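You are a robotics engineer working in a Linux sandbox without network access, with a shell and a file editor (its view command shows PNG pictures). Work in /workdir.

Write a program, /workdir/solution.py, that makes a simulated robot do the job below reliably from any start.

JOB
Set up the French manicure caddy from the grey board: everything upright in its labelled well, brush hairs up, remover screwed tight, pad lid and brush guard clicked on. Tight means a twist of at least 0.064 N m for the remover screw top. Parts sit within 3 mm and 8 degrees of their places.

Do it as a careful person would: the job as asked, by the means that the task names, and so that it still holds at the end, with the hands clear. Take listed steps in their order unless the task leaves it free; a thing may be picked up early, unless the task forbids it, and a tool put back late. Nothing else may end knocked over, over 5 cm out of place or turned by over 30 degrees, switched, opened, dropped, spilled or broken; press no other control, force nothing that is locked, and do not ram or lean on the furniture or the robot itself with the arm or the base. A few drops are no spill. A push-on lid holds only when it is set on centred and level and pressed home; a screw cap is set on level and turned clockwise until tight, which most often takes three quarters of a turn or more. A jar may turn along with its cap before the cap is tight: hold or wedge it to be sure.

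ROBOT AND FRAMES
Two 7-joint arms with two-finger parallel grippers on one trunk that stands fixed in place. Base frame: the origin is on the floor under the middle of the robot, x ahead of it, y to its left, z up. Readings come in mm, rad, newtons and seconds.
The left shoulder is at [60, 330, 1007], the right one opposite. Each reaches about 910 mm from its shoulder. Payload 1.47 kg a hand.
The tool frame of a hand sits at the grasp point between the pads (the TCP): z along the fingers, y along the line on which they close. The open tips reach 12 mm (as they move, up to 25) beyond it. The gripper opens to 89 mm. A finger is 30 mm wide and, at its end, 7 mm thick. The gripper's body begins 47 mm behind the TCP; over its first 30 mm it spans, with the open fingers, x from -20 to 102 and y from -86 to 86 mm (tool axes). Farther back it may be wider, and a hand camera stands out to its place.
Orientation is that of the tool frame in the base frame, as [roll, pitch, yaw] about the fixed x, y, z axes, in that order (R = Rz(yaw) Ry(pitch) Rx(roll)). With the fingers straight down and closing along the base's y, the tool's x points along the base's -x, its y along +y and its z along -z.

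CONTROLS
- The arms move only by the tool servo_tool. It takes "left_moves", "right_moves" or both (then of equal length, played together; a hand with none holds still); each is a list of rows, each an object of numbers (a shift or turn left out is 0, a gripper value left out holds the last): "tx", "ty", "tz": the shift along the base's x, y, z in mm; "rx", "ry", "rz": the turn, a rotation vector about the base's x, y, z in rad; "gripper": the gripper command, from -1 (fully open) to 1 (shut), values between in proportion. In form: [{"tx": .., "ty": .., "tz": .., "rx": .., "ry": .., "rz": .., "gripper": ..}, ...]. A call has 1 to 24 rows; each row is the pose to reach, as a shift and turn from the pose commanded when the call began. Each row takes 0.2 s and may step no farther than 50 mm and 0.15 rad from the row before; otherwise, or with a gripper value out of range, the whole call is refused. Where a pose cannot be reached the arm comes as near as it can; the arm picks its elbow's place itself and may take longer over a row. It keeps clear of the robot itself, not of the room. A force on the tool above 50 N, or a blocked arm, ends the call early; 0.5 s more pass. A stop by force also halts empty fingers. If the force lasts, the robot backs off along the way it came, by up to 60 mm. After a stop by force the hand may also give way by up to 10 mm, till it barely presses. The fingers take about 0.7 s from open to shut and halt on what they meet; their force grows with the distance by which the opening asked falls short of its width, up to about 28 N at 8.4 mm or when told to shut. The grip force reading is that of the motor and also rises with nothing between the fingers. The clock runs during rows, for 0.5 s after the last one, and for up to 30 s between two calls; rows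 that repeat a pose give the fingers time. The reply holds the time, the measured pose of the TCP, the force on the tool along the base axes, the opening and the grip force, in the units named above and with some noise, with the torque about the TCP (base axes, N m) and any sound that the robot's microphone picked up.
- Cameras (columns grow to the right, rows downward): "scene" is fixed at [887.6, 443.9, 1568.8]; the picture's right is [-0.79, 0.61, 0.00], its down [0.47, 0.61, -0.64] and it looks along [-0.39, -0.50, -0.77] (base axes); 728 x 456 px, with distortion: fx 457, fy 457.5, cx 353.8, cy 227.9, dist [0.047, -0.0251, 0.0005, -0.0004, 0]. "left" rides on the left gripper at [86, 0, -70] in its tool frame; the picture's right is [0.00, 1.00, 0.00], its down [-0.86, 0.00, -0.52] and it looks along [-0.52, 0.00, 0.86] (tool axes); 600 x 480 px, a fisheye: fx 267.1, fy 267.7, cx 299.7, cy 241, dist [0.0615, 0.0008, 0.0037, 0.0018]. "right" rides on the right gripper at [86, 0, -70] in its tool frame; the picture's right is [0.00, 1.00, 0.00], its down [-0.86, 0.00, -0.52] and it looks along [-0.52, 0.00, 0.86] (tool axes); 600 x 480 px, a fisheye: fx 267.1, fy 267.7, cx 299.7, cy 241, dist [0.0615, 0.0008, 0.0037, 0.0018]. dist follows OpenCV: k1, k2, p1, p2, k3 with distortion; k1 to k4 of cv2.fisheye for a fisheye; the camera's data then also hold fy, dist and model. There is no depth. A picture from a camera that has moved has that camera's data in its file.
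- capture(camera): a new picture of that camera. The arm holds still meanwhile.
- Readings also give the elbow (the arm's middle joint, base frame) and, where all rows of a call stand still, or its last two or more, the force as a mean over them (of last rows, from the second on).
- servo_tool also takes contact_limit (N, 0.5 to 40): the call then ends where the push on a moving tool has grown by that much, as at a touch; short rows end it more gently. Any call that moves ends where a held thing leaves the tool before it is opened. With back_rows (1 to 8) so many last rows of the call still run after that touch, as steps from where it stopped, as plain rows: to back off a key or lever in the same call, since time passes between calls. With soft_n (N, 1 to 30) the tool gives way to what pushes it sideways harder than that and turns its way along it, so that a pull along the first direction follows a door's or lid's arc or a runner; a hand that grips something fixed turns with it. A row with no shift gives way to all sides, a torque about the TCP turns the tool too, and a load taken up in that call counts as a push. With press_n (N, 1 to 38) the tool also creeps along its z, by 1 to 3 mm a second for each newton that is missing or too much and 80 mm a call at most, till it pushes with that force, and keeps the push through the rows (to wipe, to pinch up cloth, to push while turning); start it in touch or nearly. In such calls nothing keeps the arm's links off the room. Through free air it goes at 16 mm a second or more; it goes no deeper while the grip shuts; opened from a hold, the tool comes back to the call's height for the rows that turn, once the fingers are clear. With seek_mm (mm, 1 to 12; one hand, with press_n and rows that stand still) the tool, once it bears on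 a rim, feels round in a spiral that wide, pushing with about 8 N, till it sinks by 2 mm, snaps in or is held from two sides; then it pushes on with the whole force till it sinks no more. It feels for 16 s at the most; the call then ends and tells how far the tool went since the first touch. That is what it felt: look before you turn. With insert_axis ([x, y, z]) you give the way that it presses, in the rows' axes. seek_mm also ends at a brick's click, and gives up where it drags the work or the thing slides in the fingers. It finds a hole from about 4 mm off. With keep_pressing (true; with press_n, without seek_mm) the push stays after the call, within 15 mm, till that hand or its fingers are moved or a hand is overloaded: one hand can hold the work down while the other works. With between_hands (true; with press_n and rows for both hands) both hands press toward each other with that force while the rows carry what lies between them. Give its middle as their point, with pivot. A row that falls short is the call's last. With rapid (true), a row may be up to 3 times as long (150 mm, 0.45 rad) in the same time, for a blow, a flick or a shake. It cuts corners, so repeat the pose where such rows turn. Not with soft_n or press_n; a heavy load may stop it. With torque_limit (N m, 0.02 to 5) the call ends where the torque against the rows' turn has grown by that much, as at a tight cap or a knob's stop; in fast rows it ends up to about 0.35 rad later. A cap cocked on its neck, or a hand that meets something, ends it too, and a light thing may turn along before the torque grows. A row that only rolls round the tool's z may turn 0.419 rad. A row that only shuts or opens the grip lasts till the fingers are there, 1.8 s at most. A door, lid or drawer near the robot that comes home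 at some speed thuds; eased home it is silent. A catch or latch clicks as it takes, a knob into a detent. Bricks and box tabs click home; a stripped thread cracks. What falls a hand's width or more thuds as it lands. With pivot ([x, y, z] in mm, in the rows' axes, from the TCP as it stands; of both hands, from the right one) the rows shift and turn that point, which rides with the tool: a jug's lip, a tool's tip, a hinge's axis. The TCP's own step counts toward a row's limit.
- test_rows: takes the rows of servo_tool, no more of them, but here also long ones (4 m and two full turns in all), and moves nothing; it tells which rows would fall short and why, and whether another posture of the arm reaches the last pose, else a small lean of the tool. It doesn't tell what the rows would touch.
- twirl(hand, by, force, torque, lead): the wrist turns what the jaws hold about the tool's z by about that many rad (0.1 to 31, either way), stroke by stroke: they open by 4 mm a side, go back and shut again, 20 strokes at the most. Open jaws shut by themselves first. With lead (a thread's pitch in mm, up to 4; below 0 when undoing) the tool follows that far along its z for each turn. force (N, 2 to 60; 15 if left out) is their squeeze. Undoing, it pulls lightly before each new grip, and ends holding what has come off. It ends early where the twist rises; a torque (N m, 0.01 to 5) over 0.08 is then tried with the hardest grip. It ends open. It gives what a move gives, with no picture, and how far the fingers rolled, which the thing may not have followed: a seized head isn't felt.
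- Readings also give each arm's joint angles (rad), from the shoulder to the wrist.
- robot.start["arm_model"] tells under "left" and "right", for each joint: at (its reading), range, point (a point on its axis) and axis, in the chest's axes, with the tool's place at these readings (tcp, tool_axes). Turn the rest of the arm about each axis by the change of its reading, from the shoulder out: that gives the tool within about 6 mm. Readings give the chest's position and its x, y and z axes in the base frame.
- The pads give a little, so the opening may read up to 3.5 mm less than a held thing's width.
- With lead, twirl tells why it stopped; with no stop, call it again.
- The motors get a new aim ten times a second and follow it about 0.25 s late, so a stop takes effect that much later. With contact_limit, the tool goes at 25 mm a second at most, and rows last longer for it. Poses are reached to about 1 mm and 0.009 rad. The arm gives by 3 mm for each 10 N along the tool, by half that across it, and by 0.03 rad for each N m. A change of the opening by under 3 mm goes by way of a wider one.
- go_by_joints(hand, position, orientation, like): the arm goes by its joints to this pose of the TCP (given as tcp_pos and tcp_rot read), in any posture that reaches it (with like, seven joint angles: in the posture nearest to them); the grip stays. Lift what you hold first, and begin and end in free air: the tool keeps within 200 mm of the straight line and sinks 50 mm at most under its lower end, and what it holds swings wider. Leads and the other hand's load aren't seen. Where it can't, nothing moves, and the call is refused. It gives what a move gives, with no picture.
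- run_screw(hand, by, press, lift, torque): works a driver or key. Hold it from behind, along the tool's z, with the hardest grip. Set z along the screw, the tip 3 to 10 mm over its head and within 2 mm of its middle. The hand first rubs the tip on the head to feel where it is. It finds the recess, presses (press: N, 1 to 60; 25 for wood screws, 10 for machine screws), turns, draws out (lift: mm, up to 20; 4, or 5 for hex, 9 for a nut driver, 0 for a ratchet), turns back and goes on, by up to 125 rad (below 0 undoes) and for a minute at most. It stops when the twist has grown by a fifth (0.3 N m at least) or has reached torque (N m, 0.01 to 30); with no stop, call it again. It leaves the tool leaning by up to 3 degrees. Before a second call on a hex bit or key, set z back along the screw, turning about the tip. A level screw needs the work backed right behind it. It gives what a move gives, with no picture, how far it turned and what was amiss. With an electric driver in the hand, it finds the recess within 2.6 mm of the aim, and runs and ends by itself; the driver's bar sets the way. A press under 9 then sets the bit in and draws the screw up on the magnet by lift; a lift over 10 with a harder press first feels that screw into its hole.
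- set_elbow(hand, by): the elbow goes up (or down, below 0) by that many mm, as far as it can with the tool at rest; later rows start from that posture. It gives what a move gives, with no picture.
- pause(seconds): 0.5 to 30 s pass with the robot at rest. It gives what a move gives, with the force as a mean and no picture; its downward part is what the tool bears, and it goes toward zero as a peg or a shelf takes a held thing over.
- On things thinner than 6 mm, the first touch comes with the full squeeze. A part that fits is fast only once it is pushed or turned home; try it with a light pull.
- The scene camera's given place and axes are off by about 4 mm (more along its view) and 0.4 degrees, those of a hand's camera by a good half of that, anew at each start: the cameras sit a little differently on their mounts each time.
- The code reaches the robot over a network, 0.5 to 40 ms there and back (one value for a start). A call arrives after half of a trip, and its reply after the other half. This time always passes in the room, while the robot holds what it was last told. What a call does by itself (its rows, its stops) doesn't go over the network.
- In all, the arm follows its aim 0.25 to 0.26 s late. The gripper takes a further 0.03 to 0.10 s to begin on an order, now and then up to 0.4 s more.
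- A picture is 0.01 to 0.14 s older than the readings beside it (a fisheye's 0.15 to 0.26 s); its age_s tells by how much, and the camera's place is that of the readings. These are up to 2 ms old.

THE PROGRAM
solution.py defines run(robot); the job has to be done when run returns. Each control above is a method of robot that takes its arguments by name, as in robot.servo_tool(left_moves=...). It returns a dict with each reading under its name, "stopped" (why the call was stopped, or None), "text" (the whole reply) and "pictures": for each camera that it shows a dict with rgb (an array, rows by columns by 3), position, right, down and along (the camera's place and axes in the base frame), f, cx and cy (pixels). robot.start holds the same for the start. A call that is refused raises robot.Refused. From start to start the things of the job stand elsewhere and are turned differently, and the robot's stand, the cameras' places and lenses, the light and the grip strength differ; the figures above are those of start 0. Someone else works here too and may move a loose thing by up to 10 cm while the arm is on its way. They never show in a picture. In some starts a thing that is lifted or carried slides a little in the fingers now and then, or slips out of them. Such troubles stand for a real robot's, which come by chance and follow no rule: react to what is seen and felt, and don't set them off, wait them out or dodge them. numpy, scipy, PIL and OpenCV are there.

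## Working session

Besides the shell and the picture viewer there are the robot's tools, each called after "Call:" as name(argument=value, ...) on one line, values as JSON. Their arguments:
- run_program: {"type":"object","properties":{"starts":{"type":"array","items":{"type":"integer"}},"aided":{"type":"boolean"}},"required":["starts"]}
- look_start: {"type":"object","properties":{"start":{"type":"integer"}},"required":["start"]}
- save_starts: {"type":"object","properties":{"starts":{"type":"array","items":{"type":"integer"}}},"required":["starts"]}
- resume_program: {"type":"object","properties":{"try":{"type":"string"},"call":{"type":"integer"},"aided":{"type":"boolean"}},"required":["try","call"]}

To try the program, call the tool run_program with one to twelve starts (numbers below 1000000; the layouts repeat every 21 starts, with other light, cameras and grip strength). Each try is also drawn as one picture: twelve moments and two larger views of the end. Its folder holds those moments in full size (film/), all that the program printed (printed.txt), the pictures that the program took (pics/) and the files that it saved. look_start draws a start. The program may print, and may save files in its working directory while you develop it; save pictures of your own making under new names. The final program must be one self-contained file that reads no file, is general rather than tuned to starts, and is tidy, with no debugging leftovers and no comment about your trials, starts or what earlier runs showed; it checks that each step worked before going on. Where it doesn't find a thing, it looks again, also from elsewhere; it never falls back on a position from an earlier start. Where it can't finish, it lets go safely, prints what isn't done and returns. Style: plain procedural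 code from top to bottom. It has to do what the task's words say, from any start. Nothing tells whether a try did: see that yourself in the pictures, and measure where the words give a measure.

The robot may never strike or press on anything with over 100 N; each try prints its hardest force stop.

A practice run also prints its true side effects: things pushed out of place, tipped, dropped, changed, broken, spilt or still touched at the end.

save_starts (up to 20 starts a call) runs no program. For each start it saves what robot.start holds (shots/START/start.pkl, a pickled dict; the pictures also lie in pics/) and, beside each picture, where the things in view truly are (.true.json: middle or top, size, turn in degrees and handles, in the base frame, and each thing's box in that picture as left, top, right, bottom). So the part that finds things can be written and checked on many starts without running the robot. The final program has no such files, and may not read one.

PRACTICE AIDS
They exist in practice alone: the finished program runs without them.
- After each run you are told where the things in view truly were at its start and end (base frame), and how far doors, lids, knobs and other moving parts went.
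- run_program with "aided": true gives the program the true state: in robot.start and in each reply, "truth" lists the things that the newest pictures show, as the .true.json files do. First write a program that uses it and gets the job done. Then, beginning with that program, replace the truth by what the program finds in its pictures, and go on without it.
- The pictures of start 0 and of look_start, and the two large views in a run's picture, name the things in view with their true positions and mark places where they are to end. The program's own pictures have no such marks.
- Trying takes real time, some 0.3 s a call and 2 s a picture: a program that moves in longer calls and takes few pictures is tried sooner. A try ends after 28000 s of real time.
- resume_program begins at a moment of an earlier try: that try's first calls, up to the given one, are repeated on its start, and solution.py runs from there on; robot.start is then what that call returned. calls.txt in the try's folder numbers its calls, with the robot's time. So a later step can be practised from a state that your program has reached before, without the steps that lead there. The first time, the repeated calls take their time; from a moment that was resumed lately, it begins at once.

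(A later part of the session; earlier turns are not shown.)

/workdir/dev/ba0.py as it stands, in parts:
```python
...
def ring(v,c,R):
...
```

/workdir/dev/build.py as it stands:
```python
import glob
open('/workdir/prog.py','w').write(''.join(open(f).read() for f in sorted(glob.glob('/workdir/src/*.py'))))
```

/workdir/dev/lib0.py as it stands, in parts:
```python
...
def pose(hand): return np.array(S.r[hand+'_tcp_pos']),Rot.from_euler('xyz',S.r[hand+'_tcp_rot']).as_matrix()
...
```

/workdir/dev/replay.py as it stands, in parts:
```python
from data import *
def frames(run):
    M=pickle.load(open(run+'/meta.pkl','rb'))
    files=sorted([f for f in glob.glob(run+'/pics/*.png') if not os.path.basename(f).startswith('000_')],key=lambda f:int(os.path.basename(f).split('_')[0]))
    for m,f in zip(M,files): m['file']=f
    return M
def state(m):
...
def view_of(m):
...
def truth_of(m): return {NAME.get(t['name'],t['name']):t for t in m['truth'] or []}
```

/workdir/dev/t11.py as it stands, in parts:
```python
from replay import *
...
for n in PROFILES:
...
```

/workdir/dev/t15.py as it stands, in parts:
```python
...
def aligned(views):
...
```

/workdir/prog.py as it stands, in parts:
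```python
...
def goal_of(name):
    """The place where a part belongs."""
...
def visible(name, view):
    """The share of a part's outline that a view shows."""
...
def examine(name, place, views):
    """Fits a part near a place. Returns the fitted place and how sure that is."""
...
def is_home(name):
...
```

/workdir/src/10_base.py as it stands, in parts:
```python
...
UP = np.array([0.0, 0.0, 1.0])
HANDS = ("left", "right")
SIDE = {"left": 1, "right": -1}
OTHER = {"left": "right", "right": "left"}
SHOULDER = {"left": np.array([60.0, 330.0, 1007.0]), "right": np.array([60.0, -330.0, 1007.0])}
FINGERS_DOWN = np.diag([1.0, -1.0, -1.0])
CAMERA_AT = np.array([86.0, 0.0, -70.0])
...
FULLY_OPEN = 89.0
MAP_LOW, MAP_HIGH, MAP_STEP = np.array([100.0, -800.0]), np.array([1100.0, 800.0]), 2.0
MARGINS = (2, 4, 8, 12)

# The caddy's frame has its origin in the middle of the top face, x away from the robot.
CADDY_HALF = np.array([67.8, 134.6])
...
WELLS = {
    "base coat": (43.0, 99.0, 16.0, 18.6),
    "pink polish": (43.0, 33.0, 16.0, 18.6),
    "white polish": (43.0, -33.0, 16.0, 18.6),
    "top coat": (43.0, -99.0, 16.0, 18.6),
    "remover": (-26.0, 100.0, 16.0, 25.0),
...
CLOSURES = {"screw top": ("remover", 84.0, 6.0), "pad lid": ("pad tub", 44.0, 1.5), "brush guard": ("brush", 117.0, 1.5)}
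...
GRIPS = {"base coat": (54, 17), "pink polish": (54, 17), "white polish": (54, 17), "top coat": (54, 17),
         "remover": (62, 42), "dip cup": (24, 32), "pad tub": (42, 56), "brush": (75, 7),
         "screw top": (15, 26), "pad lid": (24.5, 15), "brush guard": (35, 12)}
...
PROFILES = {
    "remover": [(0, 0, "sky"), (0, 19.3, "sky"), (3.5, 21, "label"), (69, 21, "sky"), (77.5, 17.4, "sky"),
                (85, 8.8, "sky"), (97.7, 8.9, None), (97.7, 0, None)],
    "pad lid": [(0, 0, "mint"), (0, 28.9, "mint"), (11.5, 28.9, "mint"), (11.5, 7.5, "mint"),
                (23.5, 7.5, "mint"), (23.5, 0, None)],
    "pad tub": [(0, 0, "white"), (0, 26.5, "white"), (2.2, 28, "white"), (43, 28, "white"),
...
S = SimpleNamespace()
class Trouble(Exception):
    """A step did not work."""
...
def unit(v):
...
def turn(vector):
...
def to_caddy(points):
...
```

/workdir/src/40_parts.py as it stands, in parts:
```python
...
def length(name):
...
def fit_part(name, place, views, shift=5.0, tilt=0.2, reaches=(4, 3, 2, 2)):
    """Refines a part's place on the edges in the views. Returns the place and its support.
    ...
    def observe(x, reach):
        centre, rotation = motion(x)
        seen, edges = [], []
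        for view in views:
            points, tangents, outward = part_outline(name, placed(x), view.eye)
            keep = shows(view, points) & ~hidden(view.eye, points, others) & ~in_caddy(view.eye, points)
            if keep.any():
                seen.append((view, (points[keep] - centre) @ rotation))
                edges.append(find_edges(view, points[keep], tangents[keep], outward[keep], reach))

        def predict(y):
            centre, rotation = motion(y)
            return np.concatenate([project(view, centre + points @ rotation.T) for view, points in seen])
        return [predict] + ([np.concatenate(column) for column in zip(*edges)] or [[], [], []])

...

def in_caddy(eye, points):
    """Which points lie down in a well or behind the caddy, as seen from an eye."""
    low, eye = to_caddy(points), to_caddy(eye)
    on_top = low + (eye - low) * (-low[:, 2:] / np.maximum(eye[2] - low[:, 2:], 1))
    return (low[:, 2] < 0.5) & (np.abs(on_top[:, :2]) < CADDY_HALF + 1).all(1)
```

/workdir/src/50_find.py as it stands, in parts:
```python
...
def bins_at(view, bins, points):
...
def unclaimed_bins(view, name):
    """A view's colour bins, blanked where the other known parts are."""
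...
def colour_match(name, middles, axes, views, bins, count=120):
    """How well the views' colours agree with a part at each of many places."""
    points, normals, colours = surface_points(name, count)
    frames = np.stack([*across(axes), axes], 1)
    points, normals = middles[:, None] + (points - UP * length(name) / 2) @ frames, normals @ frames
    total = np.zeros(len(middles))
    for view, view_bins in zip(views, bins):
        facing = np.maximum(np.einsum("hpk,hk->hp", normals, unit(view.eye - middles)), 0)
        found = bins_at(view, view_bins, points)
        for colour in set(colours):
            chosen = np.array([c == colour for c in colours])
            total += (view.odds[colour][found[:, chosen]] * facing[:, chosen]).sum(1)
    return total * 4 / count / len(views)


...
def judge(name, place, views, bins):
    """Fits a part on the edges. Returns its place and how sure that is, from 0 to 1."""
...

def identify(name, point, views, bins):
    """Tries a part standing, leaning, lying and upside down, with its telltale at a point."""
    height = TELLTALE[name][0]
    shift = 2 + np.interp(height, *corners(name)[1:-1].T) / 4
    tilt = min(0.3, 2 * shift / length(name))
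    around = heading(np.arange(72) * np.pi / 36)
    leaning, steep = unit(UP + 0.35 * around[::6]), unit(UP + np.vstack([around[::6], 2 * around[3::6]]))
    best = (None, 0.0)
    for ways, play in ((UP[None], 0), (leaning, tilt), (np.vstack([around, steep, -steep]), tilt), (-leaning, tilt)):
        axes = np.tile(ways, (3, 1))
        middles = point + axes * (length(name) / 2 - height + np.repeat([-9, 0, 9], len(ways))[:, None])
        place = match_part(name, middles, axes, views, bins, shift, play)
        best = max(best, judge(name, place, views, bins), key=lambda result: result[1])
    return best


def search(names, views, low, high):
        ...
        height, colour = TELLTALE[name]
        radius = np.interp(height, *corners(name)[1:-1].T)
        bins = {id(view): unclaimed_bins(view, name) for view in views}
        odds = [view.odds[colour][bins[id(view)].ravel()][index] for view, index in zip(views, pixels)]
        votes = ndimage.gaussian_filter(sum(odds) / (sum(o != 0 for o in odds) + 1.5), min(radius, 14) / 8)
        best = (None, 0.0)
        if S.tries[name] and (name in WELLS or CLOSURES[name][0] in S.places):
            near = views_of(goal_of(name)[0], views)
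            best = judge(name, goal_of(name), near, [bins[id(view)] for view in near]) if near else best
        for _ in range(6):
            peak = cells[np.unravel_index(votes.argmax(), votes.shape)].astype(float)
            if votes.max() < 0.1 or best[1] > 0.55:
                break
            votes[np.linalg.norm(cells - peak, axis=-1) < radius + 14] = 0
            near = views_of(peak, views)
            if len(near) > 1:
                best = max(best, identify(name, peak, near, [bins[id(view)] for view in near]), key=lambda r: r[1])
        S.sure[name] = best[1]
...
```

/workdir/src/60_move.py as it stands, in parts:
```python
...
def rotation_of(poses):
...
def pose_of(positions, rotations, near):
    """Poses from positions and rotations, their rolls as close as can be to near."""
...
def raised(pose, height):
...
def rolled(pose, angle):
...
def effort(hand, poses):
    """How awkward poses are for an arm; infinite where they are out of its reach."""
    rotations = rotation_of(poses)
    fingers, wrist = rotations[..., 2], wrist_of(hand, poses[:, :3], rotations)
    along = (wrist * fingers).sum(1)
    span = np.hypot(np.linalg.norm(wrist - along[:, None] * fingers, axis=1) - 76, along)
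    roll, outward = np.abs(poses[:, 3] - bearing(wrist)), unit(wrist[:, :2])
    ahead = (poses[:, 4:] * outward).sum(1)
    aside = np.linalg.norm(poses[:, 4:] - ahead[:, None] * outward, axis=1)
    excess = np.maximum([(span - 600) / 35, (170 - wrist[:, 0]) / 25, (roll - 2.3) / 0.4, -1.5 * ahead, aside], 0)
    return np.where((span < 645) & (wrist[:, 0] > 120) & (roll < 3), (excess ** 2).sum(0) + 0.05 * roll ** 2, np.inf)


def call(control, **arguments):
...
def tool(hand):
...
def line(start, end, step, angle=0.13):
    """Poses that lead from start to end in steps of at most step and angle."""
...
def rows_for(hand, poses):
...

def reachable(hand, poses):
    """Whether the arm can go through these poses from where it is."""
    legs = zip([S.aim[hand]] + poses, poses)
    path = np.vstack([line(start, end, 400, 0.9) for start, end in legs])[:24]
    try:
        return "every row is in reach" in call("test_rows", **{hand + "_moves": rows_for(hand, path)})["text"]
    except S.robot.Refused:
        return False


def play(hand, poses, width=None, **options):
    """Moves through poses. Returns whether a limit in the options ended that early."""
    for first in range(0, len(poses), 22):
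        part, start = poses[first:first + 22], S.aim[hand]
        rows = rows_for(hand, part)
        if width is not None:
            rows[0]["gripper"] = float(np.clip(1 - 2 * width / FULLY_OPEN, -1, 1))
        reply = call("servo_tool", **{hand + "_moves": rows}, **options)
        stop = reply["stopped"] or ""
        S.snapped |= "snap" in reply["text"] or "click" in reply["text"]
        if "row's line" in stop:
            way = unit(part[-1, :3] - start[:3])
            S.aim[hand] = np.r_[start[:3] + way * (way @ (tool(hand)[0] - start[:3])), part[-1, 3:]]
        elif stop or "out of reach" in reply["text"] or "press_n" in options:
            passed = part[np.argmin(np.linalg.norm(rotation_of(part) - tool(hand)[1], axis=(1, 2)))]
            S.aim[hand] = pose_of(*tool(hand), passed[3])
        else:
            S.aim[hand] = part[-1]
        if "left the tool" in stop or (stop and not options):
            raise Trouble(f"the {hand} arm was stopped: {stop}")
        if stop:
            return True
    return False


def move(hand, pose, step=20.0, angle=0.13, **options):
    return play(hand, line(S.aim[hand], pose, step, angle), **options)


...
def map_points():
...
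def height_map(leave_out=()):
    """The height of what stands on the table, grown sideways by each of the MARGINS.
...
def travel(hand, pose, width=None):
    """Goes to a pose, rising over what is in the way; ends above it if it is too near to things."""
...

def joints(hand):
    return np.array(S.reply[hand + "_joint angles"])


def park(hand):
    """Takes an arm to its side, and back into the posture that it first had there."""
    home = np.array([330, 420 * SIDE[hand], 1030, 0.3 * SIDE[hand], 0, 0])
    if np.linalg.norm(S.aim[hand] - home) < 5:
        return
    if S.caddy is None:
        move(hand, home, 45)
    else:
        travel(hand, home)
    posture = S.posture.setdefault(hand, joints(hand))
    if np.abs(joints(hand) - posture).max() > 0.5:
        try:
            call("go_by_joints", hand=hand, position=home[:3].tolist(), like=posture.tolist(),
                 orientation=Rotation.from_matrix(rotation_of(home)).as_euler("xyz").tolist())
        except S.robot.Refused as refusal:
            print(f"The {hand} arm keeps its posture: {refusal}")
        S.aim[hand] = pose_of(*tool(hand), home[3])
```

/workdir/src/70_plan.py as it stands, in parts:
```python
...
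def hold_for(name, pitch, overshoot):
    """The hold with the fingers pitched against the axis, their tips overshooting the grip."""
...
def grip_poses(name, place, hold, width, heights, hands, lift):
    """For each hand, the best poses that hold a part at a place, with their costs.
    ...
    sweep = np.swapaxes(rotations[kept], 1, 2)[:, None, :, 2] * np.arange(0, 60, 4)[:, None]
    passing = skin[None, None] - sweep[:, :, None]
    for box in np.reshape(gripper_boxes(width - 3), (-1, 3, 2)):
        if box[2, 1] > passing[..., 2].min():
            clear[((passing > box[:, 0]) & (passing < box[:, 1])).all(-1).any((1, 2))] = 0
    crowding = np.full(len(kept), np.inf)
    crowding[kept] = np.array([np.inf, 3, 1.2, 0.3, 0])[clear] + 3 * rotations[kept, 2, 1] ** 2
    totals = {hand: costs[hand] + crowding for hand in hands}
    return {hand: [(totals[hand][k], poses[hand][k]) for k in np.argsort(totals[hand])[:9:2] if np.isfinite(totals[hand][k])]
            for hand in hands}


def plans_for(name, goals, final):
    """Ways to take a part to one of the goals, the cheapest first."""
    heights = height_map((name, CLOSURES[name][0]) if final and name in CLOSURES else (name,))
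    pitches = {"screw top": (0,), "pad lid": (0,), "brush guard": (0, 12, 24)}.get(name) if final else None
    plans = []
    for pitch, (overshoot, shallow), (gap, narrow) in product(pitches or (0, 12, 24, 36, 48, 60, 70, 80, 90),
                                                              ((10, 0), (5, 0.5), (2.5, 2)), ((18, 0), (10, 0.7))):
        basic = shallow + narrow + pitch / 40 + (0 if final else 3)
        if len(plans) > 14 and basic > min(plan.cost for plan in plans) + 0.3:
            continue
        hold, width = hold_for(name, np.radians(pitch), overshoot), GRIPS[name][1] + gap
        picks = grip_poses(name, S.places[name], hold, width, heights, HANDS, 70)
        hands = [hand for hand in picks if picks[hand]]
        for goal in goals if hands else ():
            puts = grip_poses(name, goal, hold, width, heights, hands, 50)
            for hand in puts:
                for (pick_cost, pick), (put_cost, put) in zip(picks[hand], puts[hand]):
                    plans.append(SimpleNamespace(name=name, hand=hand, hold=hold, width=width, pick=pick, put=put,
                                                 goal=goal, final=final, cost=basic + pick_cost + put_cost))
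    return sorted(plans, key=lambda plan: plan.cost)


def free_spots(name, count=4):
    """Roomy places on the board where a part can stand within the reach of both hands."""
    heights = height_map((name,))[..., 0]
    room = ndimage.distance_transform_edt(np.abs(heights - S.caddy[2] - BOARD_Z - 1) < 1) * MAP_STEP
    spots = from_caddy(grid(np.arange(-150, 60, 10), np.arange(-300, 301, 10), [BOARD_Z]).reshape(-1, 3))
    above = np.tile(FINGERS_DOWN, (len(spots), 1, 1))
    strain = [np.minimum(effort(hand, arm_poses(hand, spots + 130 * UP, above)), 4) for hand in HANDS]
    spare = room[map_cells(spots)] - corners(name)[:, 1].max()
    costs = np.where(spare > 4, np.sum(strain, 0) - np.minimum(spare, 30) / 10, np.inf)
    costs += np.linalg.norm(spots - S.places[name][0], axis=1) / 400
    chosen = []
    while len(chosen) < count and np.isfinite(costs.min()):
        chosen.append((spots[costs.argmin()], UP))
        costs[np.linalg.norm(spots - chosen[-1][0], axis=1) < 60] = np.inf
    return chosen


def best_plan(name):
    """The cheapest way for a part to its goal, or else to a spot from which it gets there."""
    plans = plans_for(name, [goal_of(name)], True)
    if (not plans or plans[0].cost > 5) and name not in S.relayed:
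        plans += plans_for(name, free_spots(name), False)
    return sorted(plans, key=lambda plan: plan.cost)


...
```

View /workdir/pics/b.png

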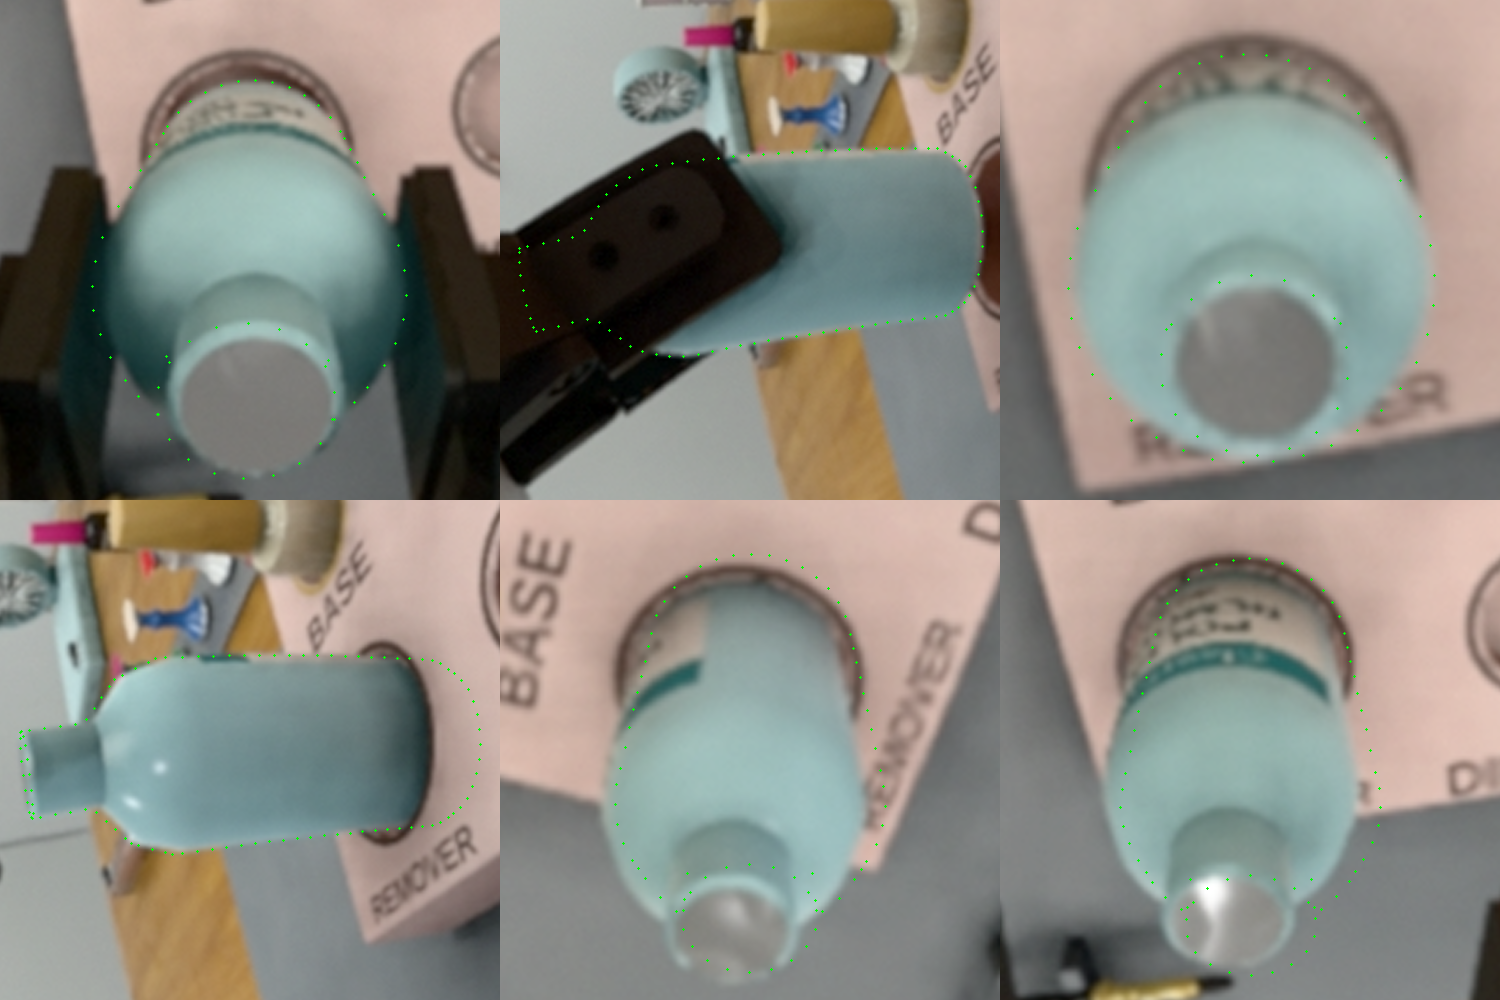

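View /workdir/pics/a.png

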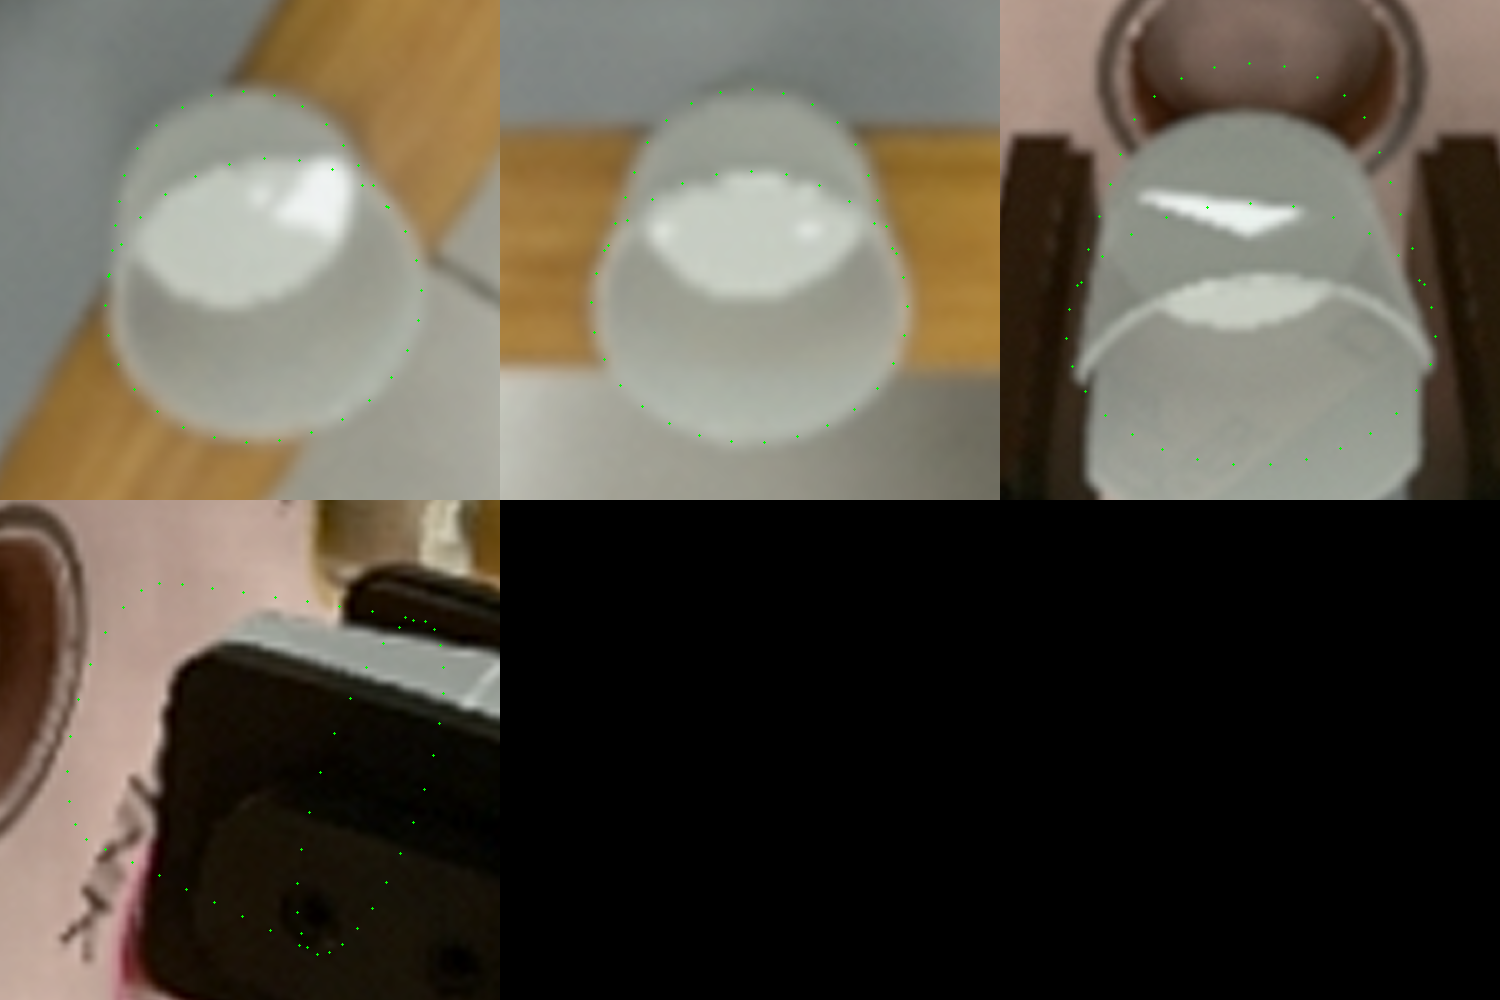

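```bash
cd /workdir && cp -r src dev/src_v1 && python3 - <<'E'
import re
p='src/40_parts.py'; s=open(p).read()
old=s[s.index('def in_caddy'):]
new='''def behind_caddy(eye, points, ring_margin=0.0):
    """Which points the caddy hides from an eye, or lie in front of a well's ring that is this wide."""
    low, eye, wells = to_caddy(points), to_caddy(eye), np.array(list(WELLS.values()))
    on_top = (low + (eye - low) * (-low[..., 2:] / np.maximum(eye[2] - low[..., 2:], 1)))[..., :2]
    covered = (low[..., 2] < 0.5) & (np.abs(on_top) < CADDY_HALF + 1).all(-1)
    if ring_margin:
        off_ring = np.linalg.norm(on_top[..., None, :] - wells[:, :2], axis=-1) - wells[:, 3] + 1.5
        covered |= (np.abs(off_ring) < ring_margin).any(-1)
    return covered
'''
s=s.replace(old,new).replace('~in_caddy(view.eye, points)','~behind_caddy(view.eye, points, RING_MARGIN)')
open(p,'w').write(s)
p='src/10_base.py'; s=open(p).read()
s=s.replace('MARGINS = (2, 4, 8, 12)\n','MARGINS = (2, 4, 8, 12)\nRING_MARGIN = 3.0\n'); open(p,'w').write(s)
p='src/50_find.py'; s=open(p).read()
s=s.replace('''        found = bins_at(view, view_bins, points)
''','''        found = bins_at(view, view_bins, points) * ~behind_caddy(view.eye, points)
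'''); open(p,'w').write(s)
E
cat > dev/t16.py <<'E'
from replay import *
from t15 import aligned
R=[]
for run in sys.argv[1:]:
    M=frames(run)
    for i,m in enumerate(M[:-1]):
        if m['where'].endswith('carry_out>capture') and M[i+1]['where']==m['where'] and M[i-1]['where']!=m['where']:
            state(m); name=M[i-1]['load']['name']; V=aligned([view_of(m),view_of(M[i+1])]); T=truth_of(m)
            for n in PROFILES:
                if n in CLOSURES and not (CLOSURES[n][0] in S.places and is_home(CLOSURES[n][0])): continue
                if n not in T: continue
                goal=goal_of(n); c=goal[0]+goal[1]*length(n)/2; there=np.linalg.norm(c-T[n]['centre'])<4.5 and T[n]['tilt']<5
                if there and n!=name: continue
                keep=dict(S.places); S.places[n]=goal
                vis=max(visible(n,v) for v in V)
                if vis>.35:
                    row=[]
                    for rm in (0,3):
                        prog.RING_MARGIN=rm
                        pl,sup=fit_part(n,goal,V,np.array([4,4,6]),.12); mid=pl[0]+pl[1]*length(n)/2
                        cm=colour_match(n,mid[None],pl[1][None],V,[unclaimed_bins(v,n) for v in V])[0]
                        row+=[sup,cm,np.linalg.norm(pl[0]-goal[0]),np.degrees(np.arccos(min(1,pl[1]@goal[1])))]
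                    R.append((n,there,row))
                S.places=keep
for n in PROFILES:
    for there in (1,0):
        a=np.array([r[2] for r in R if r[0]==n and r[1]==there])
        if len(a):
            f=lambda k:'%.2f %.2f %.2f'%tuple(np.percentile(a[:,k],[0,50,100]))
            print('%-12s %d n%2d'%(n,there,len(a)),'| sup',f(0),'off %.1f tilt %.1f'%(a[:,2].max(),a[:,3].max()),'| ring: sup',f(4),'cm',f(5),'off %.1f tilt %.1f'%(a[:,6].max(),a[:,7].max()))
E
OMP_NUM_THREADS=1 timeout 550 python3 dev/t16.py runs/013_start*
```

```text
remover      1 n 9 | sup 0.62 0.69 0.75 off 1.9 tilt 1.4 | ring: sup 0.60 0.69 0.76 cm 0.43 0.86 1.13 off 1.4 tilt 0.7
remover      0 n32 | sup 0.03 0.18 0.40 off 1.9 tilt 1.6 | ring: sup 0.03 0.14 0.36 cm -1.36 -0.70 0.69 off 2.2 tilt 1.4
pad lid      1 n 7 | sup 0.72 0.78 0.82 off 1.8 tilt 0.9 | ring: sup 0.73 0.78 0.83 cm 0.18 0.21 0.27 off 1.8 tilt 0.7
pad lid      0 n19 | sup 0.15 0.24 0.52 off 1.2 tilt 1.8 | ring: sup 0.14 0.24 0.57 cm -0.34 -0.24 -0.07 off 1.5 tilt 1.8
pad tub      1 n10 | sup 0.55 0.64 0.71 off 1.2 tilt 1.3 | ring: sup 0.58 0.65 0.75 cm 0.21 0.43 0.86 off 1.3 tilt 1.2
pad tub      0 n49 | sup 0.00 0.26 0.47 off 1.3 tilt 2.0 | ring: sup 0.00 0.21 0.46 cm -1.64 -0.85 -0.13 off 1.3 tilt 1.6
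pink polish  1 n 8 | sup 0.58 0.70 0.73 off 0.8 tilt 0.9 | ring: sup 0.62 0.70 0.76 cm 1.01 1.25 1.46 off 1.0 tilt 0.7
pink polish  0 n13 | sup 0.19 0.24 0.39 off 1.5 tilt 1.8 | ring: sup 0.16 0.21 0.37 cm -0.90 -0.57 0.03 off 0.9 tilt 1.6
top coat     1 n 8 | sup 0.63 0.74 0.77 off 1.6 tilt 1.0 | ring: sup 0.64 0.74 0.77 cm 0.60 0.86 1.17 off 1.6 tilt 0.9
top coat     0 n21 | sup 0.22 0.29 0.42 off 1.8 tilt 1.9 | ring: sup 0.15 0.20 0.36 cm -1.37 -0.75 -0.54 off 1.3 tilt 1.9
base coat    1 n 8 | sup 0.64 0.70 0.74 off 1.2 tilt 0.8 | ring: sup 0.67 0.71 0.76 cm 0.60 1.07 1.28 off 1.3 tilt 0.8
white polish 1 n 7 | sup 0.67 0.75 0.78 off 1.0 tilt 0.8 | ring: sup 0.69 0.77 0.85 cm 0.47 1.16 1.32 off 0.9 tilt 0.8
white polish 0 n21 | sup 0.14 0.26 0.56 off 1.8 tilt 1.5 | ring: sup 0.07 0.24 0.49 cm -1.15 -0.77 -0.41 off 1.5 tilt 1.8
brush        1 n 7 | sup 0.63 0.74 0.80 off 1.3 tilt 0.6 | ring: sup 0.65 0.74 0.81 cm 0.19 0.30 0.55 off 0.8 tilt 0.4
brush        0 n58 | sup 0.06 0.20 0.34 off 1.9 tilt 1.6 | ring: sup 0.05 0.16 0.40 cm -1.41 -0.90 -0.15 off 2.3 tilt 1.4
screw top    0 n19 | sup 0.01 0.21 0.41 off 2.1 tilt 1.5 | ring: sup 0.01 0.21 0.41 cm -0.47 -0.31 -0.22 off 2.1 tilt 1.5
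dip cup      1 n 8 | sup 0.63 0.85 0.91 off 1.2 tilt 1.1 | ring: sup 0.64 0.89 0.94 cm 1.41 1.82 1.93 off 1.2 tilt 0.9
dip cup      0 n40 | sup 0.11 0.25 0.35 off 1.5 tilt 1.6 | ring: sup 0.03 0.13 0.24 cm -1.83 -1.44 -0.29 off 1.7 tilt 0.8
brush guard  1 n 6 | sup 0.71 0.74 0.79 off 1.8 tilt 1.9 | ring: sup 0.71 0.74 0.79 cm 0.38 0.49 0.69 off 1.8 tilt 1.9
brush guard  0 n16 | sup 0.16 0.24 0.42 off 1.3 tilt 2.2 | ring: sup 0.14 0.25 0.36 cm -0.87 -0.37 -0.18 off 1.3 tilt 2.1
```

```bash
cd /workdir && OMP_NUM_THREADS=1 timeout 550 python3 dev/t11.py runs/013_start4[2369] runs/013_start5*
```

```text
remover       fake0 n23 sup [0.1  0.38 0.76 0.82 0.84] match [0.49 0.66 1.01 1.36 1.71] sure [0.07 0.84]
remover       fake1 n23 sup [0.03 0.1  0.16 0.24 0.28] match [-1.84 -1.34 -0.84 -0.51  0.16] sure [0.   0.09]
pad lid       fake0 n23 sup [0.78 0.83 0.86 0.9  0.92] match [0.91 1.23 1.97 2.35 2.46] sure [0.78 0.92]
pad lid       fake1 n27 sup [0.02 0.07 0.13 0.18 0.21] match [-2.66 -2.56 -1.83 -0.84 -0.73] sure [0.   0.02]
pad tub       fake0 n23 sup [0.56 0.69 0.79 0.89 0.92] match [0.04 0.61 0.99 1.28 1.63] sure [0.15 0.92]
pad tub       fake1 n18 sup [0.07 0.08 0.13 0.2  0.25] match [-1.7  -1.57 -1.11 -0.87 -0.7 ] sure [0.01 0.02]
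pink polish   fake0 n18 sup [0.67 0.68 0.74 0.82 0.84] match [0.9  0.98 1.27 1.71 1.92] sure [0.66 0.84]
pink polish   fake1 n17 sup [0.02 0.05 0.12 0.27 0.49] match [-2.08 -1.95 -1.42 -0.82 -0.4 ] sure [0.   0.05]
top coat      fake0 n24 sup [0.63 0.65 0.74 0.81 0.84] match [0.31 0.41 0.74 1.36 1.5 ] sure [0.4  0.81]
top coat      fake1 n22 sup [0.01 0.07 0.14 0.22 0.25] match [-1.78 -1.55 -1.11 -0.75 -0.58] sure [0.   0.02]
base coat     fake0 n12 sup [0.74 0.74 0.81 0.83 0.86] match [0.76 0.84 1.08 1.19 1.36] sure [0.65 0.86]
base coat     fake1 n11 sup [0.05 0.06 0.09 0.29 0.29] match [-1.57 -1.54 -1.09 -0.94 -0.79] sure [0.   0.03]
white polish  fake0 n24 sup [0.7  0.76 0.81 0.87 0.91] match [0.95 1.1  1.55 1.74 1.93] sure [0.7  0.91]
white polish  fake1 n26 sup [0.01 0.05 0.22 0.31 0.35] match [-2.09 -1.44 -1.   -0.46 -0.31] sure [0.   0.04]
brush         fake0 n34 sup [0.56 0.64 0.71 0.79 0.93] match [0.61 1.37 1.74 1.99 2.53] sure [0.53 0.88]
brush         fake1 n35 sup [0.01 0.03 0.19 0.51 0.56] match [-2.35 -2.3  -1.92 -1.19 -0.91] sure [0.   0.06]
screw top     fake0 n35 sup [0.51 0.74 0.86 0.89 0.93] match [0.08 0.22 1.78 2.15 2.37] sure [0.24 0.91]
screw top     fake1 n29 sup [0.01 0.01 0.07 0.22 0.34] match [-2.13 -2.11 -1.99 -1.68  0.  ] sure [0.   0.03]
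dip cup       fake0 n18 sup [0.78 0.81 0.89 0.92 0.98] match [1.29 1.34 1.82 2.23 2.43] sure [0.78 0.98]
dip cup       fake1 n18 sup [0.02 0.07 0.14 0.23 0.31] match [-2.06 -1.87 -1.55 -1.   -0.82] sure [0.   0.03]
brush guard   fake0 n53 sup [0.45 0.59 0.71 0.84 0.96] match [-0.05  0.45  1.17  1.71  2.11] sure [0.06 0.96]
brush guard   fake1 n47 sup [0.01 0.01 0.04 0.27 0.38] match [-1.81 -1.63 -1.18 -0.87 -0.11] sure [0.   0.04]
```

```bash
cd /workdir && python3 - <<'E'
def edit(p,*pairs):
    s=open(p).read()
    for a,b in pairs:
        assert s.count(a)==1,(p,a,s.count(a)); s=s.replace(a,b)
    open(p,'w').write(s)
def between(p,a,b):
    s=open(p).read(); i=s.index(a); return s[i:s.index(b,i)] if b else s[i:]

p='src/40_parts.py'
edit(p,(between(p,'def behind_caddy',None),'''def behind_caddy(eye, points, ring_margin=0.0):
    """Which points the caddy hides from an eye, or are seen within ring_margin of a well's ring."""
    low, eye, wells = to_caddy(points), to_caddy(eye), np.array(list(WELLS.values()))
    on_top = (low + (eye - low) * (-low[..., 2:] / np.maximum(eye[2] - low[..., 2:], 1)))[..., :2]
    covered = (low[..., 2] < 0.5) & (np.abs(on_top) < CADDY_HALF + 1).all(-1)
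    if ring_margin:
        off_ring = np.linalg.norm(on_top[..., None, :] - wells[:, :2], axis=-1) - wells[:, 3] + 1.5
        covered |= (np.abs(off_ring) < ring_margin).any(-1)
    return covered
'''),('RING_MARGIN','3.0'))
edit('src/10_base.py',('RING_MARGIN = 3.0\n',''),
 ('FINGERS_DOWN =','MAST = np.linspace([-105, 0, 740], [-105, 0, 1500], 20)\nFINGERS_DOWN ='))

p='src/50_find.py'
edit(p,('''def identify(''','''def examine(name, place, views, lifts=(0,)):
    """Fits a part near a place, or lifted from there by one of some heights.

    Returns the best place and its merit, which is about 1 for a part that is there.
    """
    bins, fits = [unclaimed_bins(view, name) for view in views], []
    for lift in lifts:
        (foot, axis), support = fit_part(name, (place[0] + lift * UP, place[1]), views, np.array([4, 4, 6]), 0.12)
        match = colour_match(name, (foot + axis * length(name) / 2)[None], axis[None], views, bins)[0]
        fits.append(((foot, axis), support + 0.4 * np.clip(match, -1, 1) - 0.003 * abs(lift)))
    return max(fits, key=lambda fit: fit[1])


def is_near(place, goal, within=4.5):
    return np.linalg.norm(place[0] - goal[0]) < within and place[1] @ goal[1] > np.cos(0.11)


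def seen_home(name, views):
    """Whether the views show a part down in its place."""
    place, merit = examine(name, goal_of(name), views, (0, 5, 10, 15))
    return merit > 0.58 and is_near(place, goal_of(name), 3.5)


def identify('''),
('''            best = judge(name, goal_of(name), near, [bins[id(view)] for view in near]) if near else best
''','''            best = (goal_of(name), 1.0) if near and seen_home(name, near) else best
'''))

p='src/60_move.py'
edit(p,('-1.5 * ahead, aside], 0)','-1.5 * ahead, 0.5 * aside], 0)'),
(between(p,'def reachable','def move('),'''def play(hand, poses, width=None, **options):
    """Moves through poses. Returns whether a limit in the options ended that early."""
    for first in range(0, len(poses), 22):
        part, start = poses[first:first + 22], S.aim[hand]
        rows = rows_for(hand, part)
        if width is not None:
            rows[0]["gripper"] = float(np.clip(1 - 2 * width / FULLY_OPEN, -1, 1))
        reply = call("servo_tool", **{hand + "_moves": rows}, **options)
        stop, short = reply["stopped"] or "", "out of reach" in reply["text"]
        S.snapped |= "snap" in reply["text"] or "click" in reply["text"]
        if "row's line" in stop:
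            way = unit(part[-1, :3] - start[:3])
            S.aim[hand] = np.r_[start[:3] + way * (way @ (tool(hand)[0] - start[:3])), part[-1, 3:]]
        elif stop or short or "press_n" in options:
            passed = part[np.argmin(np.linalg.norm(rotation_of(part) - tool(hand)[1], axis=(1, 2)))]
            S.aim[hand] = pose_of(*tool(hand), passed[3])
        else:
            S.aim[hand] = part[-1]
        if short or "left the tool" in stop or (stop and not options):
            raise Trouble(f"the {hand} arm was stopped: {stop or 'out of reach'}")
        if stop:
            return True
    return False


'''),
(between(p,'def joints(',None),'''def joints(hand):
    return np.array(S.reply[hand + "_joint angles"])


def arm_at(hand, angles):
    """At these joint angles: the joints' points and then the TCP, the joints' axes, the tool's rotation."""
    model = S.model[hand]
    rotation, shift, points, axes = np.eye(3), S.chest, [], []
    for axis, point, step in zip(model["axis"], model["point"], turn(model["axis"] * (angles - model["at"])[:, None])):
        points.append(rotation @ point + shift)
        axes.append(rotation @ axis)
        shift, rotation = shift + rotation @ (point - step @ point), rotation @ step
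    return np.array(points + [rotation @ model["tcp"] + shift]), np.array(axes), rotation @ model["tool_axes"].T


def link_points(points, axes):
    """Points along the middle of an arm's links, from the shoulder to behind the gripper."""
    shoulder, upper_arm, elbow, wrist = points[[1, 2, 3, 5]]
    forearm = wrist + axes[4] * ((elbow - wrist) @ axes[4])
    flange = points[6] + axes[6] * ((wrist - points[6]) @ axes[6])
    return np.vstack([np.linspace(shoulder, upper_arm, 5), elbow, np.linspace(forearm, wrist, 7), flange])


def foresee(hand, poses):
    """The joint angles and link points along poses, the joints turning as little as they can.

    The lists end early at a pose that is out of reach.
    """
    angles, track, links = joints(hand), [], []
    low, high = S.model[hand]["range"].T
    for position, rotation in zip(poses[:, :3], rotation_of(poses)):
        for _ in range(3):
            points, axes, now = arm_at(hand, angles)
            miss = np.r_[(position - points[-1]) / 1000, np.cross(now.T, rotation.T).sum(0) / 2]
            slopes = np.vstack([np.cross(axes, points[-1] - points[:-1]).T / 1000, axes.T])
            angles = angles + slopes.T @ np.linalg.solve(slopes @ slopes.T + 1e-4 * np.eye(6), miss)
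        if np.linalg.norm(miss) > 0.003 or np.minimum(angles - low, high - angles).min() < 0.05:
            break
        track.append(angles)
        links.append(link_points(points, axes))
    return track, links


def table_top(heights):
    """The top of a height map, for finding distances."""
    points = map_points()
    points[..., 2] = heights[..., -1]
    return cKDTree(points[::5, ::5].reshape(-1, 3))


def strain(hand, stations, top):
    """How hard it is for an arm to go through stations from where it is.

    It is infinite if the arm cannot, or if it comes too near to the table's top or the robot itself.
    """
    poses = np.vstack([line(start, end, 40) for start, end in zip([S.aim[hand]] + stations, stations)])
    track, links = foresee(hand, poses)
    if len(track) < len(poses):
        return np.inf
    low, high = S.model[hand]["range"].T
    spare = np.minimum(track - low, high - track).min()
    swing = np.abs(np.diff([joints(hand)] + track, axis=0)).max()
    points, axes, _ = arm_at(OTHER[hand], joints(OTHER[hand]))
    body = cKDTree(np.vstack([MAST, link_points(points, axes), np.linspace(points[6], points[7], 4)]))
    links = np.vstack(links)
    gap = min(top.query(links, distance_upper_bound=130)[0].min() - 85, body.query(links)[0].min() - 150)
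    if gap < 0 or swing > 0.8:
        return np.inf
    return np.square(np.maximum([(0.4 - spare) / 0.2, (swing - 0.3) / 0.15, (30 - gap) / 20], 0)).sum()


def reachable(hand, stations):
    """Whether the robot's own test lets an arm go through stations from where it is."""
    path = np.vstack([line(start, end, 400, 0.9) for start, end in zip([S.aim[hand]] + stations, stations)])
    try:
        return "every row is in reach" in call("test_rows", **{hand + "_moves": rows_for(hand, path[:24])})["text"]
    except S.robot.Refused:
        return False


def home_pose(hand):
    return np.array([330, 420 * SIDE[hand], 1030, 0.3 * SIDE[hand], 0, 0])


def park(hand):
    """Takes an arm to its side, and back into the posture that it first had there."""
    home, risen = home_pose(hand), raised(S.aim[hand], max(1030 - S.aim[hand][2], 0))
    if np.linalg.norm(S.aim[hand] - home) < 5:
        return
    try:
        if S.caddy is None:
            move(hand, home, 45)
        elif np.isfinite(strain(hand, [raised(S.aim[hand], 30), home], table_top(height_map()))):
            travel(hand, home)
        else:
            move(hand, risen)
    except Trouble as trouble:
        print(trouble)
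    posture = S.posture.setdefault(hand, joints(hand))
    if np.abs(joints(hand) - posture).max() > 0.3 or np.linalg.norm(S.aim[hand] - home) > 5:
        call("go_by_joints", hand=hand, position=home[:3].tolist(), like=posture.tolist(),
             orientation=Rotation.from_matrix(rotation_of(home)).as_euler("xyz").tolist())
        S.aim[hand] = pose_of(*tool(hand), home[3])
'''))

p='src/70_plan.py'
edit(p,('''    return {hand: [(totals[hand][k], poses[hand][k]) for k in np.argsort(totals[hand])[:9:2] if np.isfinite(totals[hand][k])]
            for hand in hands}
''','''    return {hand: [(total[k], poses[hand][k]) for k in np.argsort(total)[::2] if np.isfinite(total[k])]
            for hand, total in totals.items()}
'''),
(between(p,'def plans_for','def free_spots'),'''def aside_of(hand, pose):
    """A second pose from which to look at what is under the fingers."""
    return min((rolled(pose, angle) for angle in (1.1, -1.1)), key=lambda other: effort(hand, other[None])[0])


def route_of(plan):
    """The stations through which a plan takes its arm."""
    over_pick, over_put = (raised(pose, max(S.caddy[2] + 120 - pose[2], 55)) for pose in (plan.pick, plan.put))
    return [aside_of(plan.hand, over_pick), over_pick, plan.pick, over_pick, over_put, plan.put, over_put]


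def plans_with(name, hold, width, goals, heights):
    """Ways to take a part in this hold to one of the goals, the cheapest first."""
    picks = grip_poses(name, S.places[name], hold, width, heights, HANDS, 70)
    hands, plans = [hand for hand in picks if picks[hand]], []
    for goal in goals if hands else ():
        for hand, puts in grip_poses(name, goal, hold, width, heights, hands, 50).items():
            plans += [SimpleNamespace(name=name, hand=hand, hold=hold, width=width, pick=pick, put=put,
                                      goal=goal, cost=pick_cost + put_cost)
                      for (pick_cost, pick), (put_cost, put) in product(picks[hand][:2], puts)]
    return sorted(plans, key=lambda plan: plan.cost)


def cheapest_plan(name, goals, final, limit):
    """The cheapest way below a limit to take a part to one of the goals, or None."""
    heights = height_map((name, CLOSURES[name][0]) if final and name in CLOSURES else (name,))
    pitches = {"screw top": (0,), "pad lid": (0,), "brush guard": (0, 12, 24)}.get(name) if final else None
    grips = sorted((pitch / 40 + shallow + narrow + (0 if final else 3), pitch, overshoot, gap)
                   for pitch in pitches or (0, 12, 24, 36, 48, 60, 70, 80, 90)
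                   for overshoot, shallow in ((10, 0), (5, 0.5), (2.5, 2), (0.5, 4))
                   for gap, narrow in ((18, 0), (10, 0.7)))
    best, strains, top = None, {}, table_top(heights)
    for basic, pitch, overshoot, gap in grips:
        if basic > limit:
            break
        hold = hold_for(name, np.radians(pitch), overshoot)
        for plan in plans_with(name, hold, GRIPS[name][1] + gap, goals, heights)[:40]:
            if basic + plan.cost > limit:
                break
            key = (plan.hand, *np.round(np.r_[plan.pick[3:], plan.put[3:], plan.put[:2] / 500], 1))
            if key not in strains:
                strains[key] = strain(plan.hand, route_of(plan), top)
            plan.cost, plan.final = basic + plan.cost + strains[key], final
            if plan.cost < limit and reachable(plan.hand, route_of(plan)):
                best, limit = plan, plan.cost - 0.15
    return best


'''),
(between(p,'def best_plan',None),'''def best_plan(name, limit):
    """The cheapest way below a limit for a part to its goal, or else to a spot from which it gets there."""
    plan = cheapest_plan(name, [goal_of(name)], True, limit)
    if (plan.cost if plan else limit) > 5 and name not in S.relayed and name != "brush":
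        return cheapest_plan(name, free_spots(name), False, plan.cost if plan else limit) or plan
    return plan
'''))
E
python3 dev/build.py; grep -n "examine\|is_at\|reachable\|first_reach" src/[89]*.py
```

```text
src/80_look.py:99:def examine(name, place, views):
src/80_look.py:108:            and examine(name, S.places[name], [view])[1] < 0.12]
src/80_look.py:155:            if reachable(hand, [raised(pose, 40), pose]):
src/90_job.py:17:def is_at(name, goal, within=2.5):
src/90_job.py:24:        return name in S.fastened and name in S.places and is_home(CLOSURES[name][0]) and is_at(name, goal_of(name), 3.5)
src/90_job.py:25:    return name in S.places and is_at(name, goal_of(name))
src/90_job.py:194:    elif not (closing and is_at(name, plan.goal, CLOSURES[name][2] + 2)):
src/90_job.py:207:    S.places[name], sure = examine(name, goal, views)
src/90_job.py:226:        if poses and reachable(hand, [raised(S.aim[hand], 40), raised(poses[0][1], 60), poses[0][1]]):
src/90_job.py:240:            if name in CLOSURES and is_at(name, goal_of(name), CLOSURES[name][2] + 2):
src/90_job.py:263:        plan = plans and first_reachable(sorted(plans, key=lambda plan: plan.cost))
```

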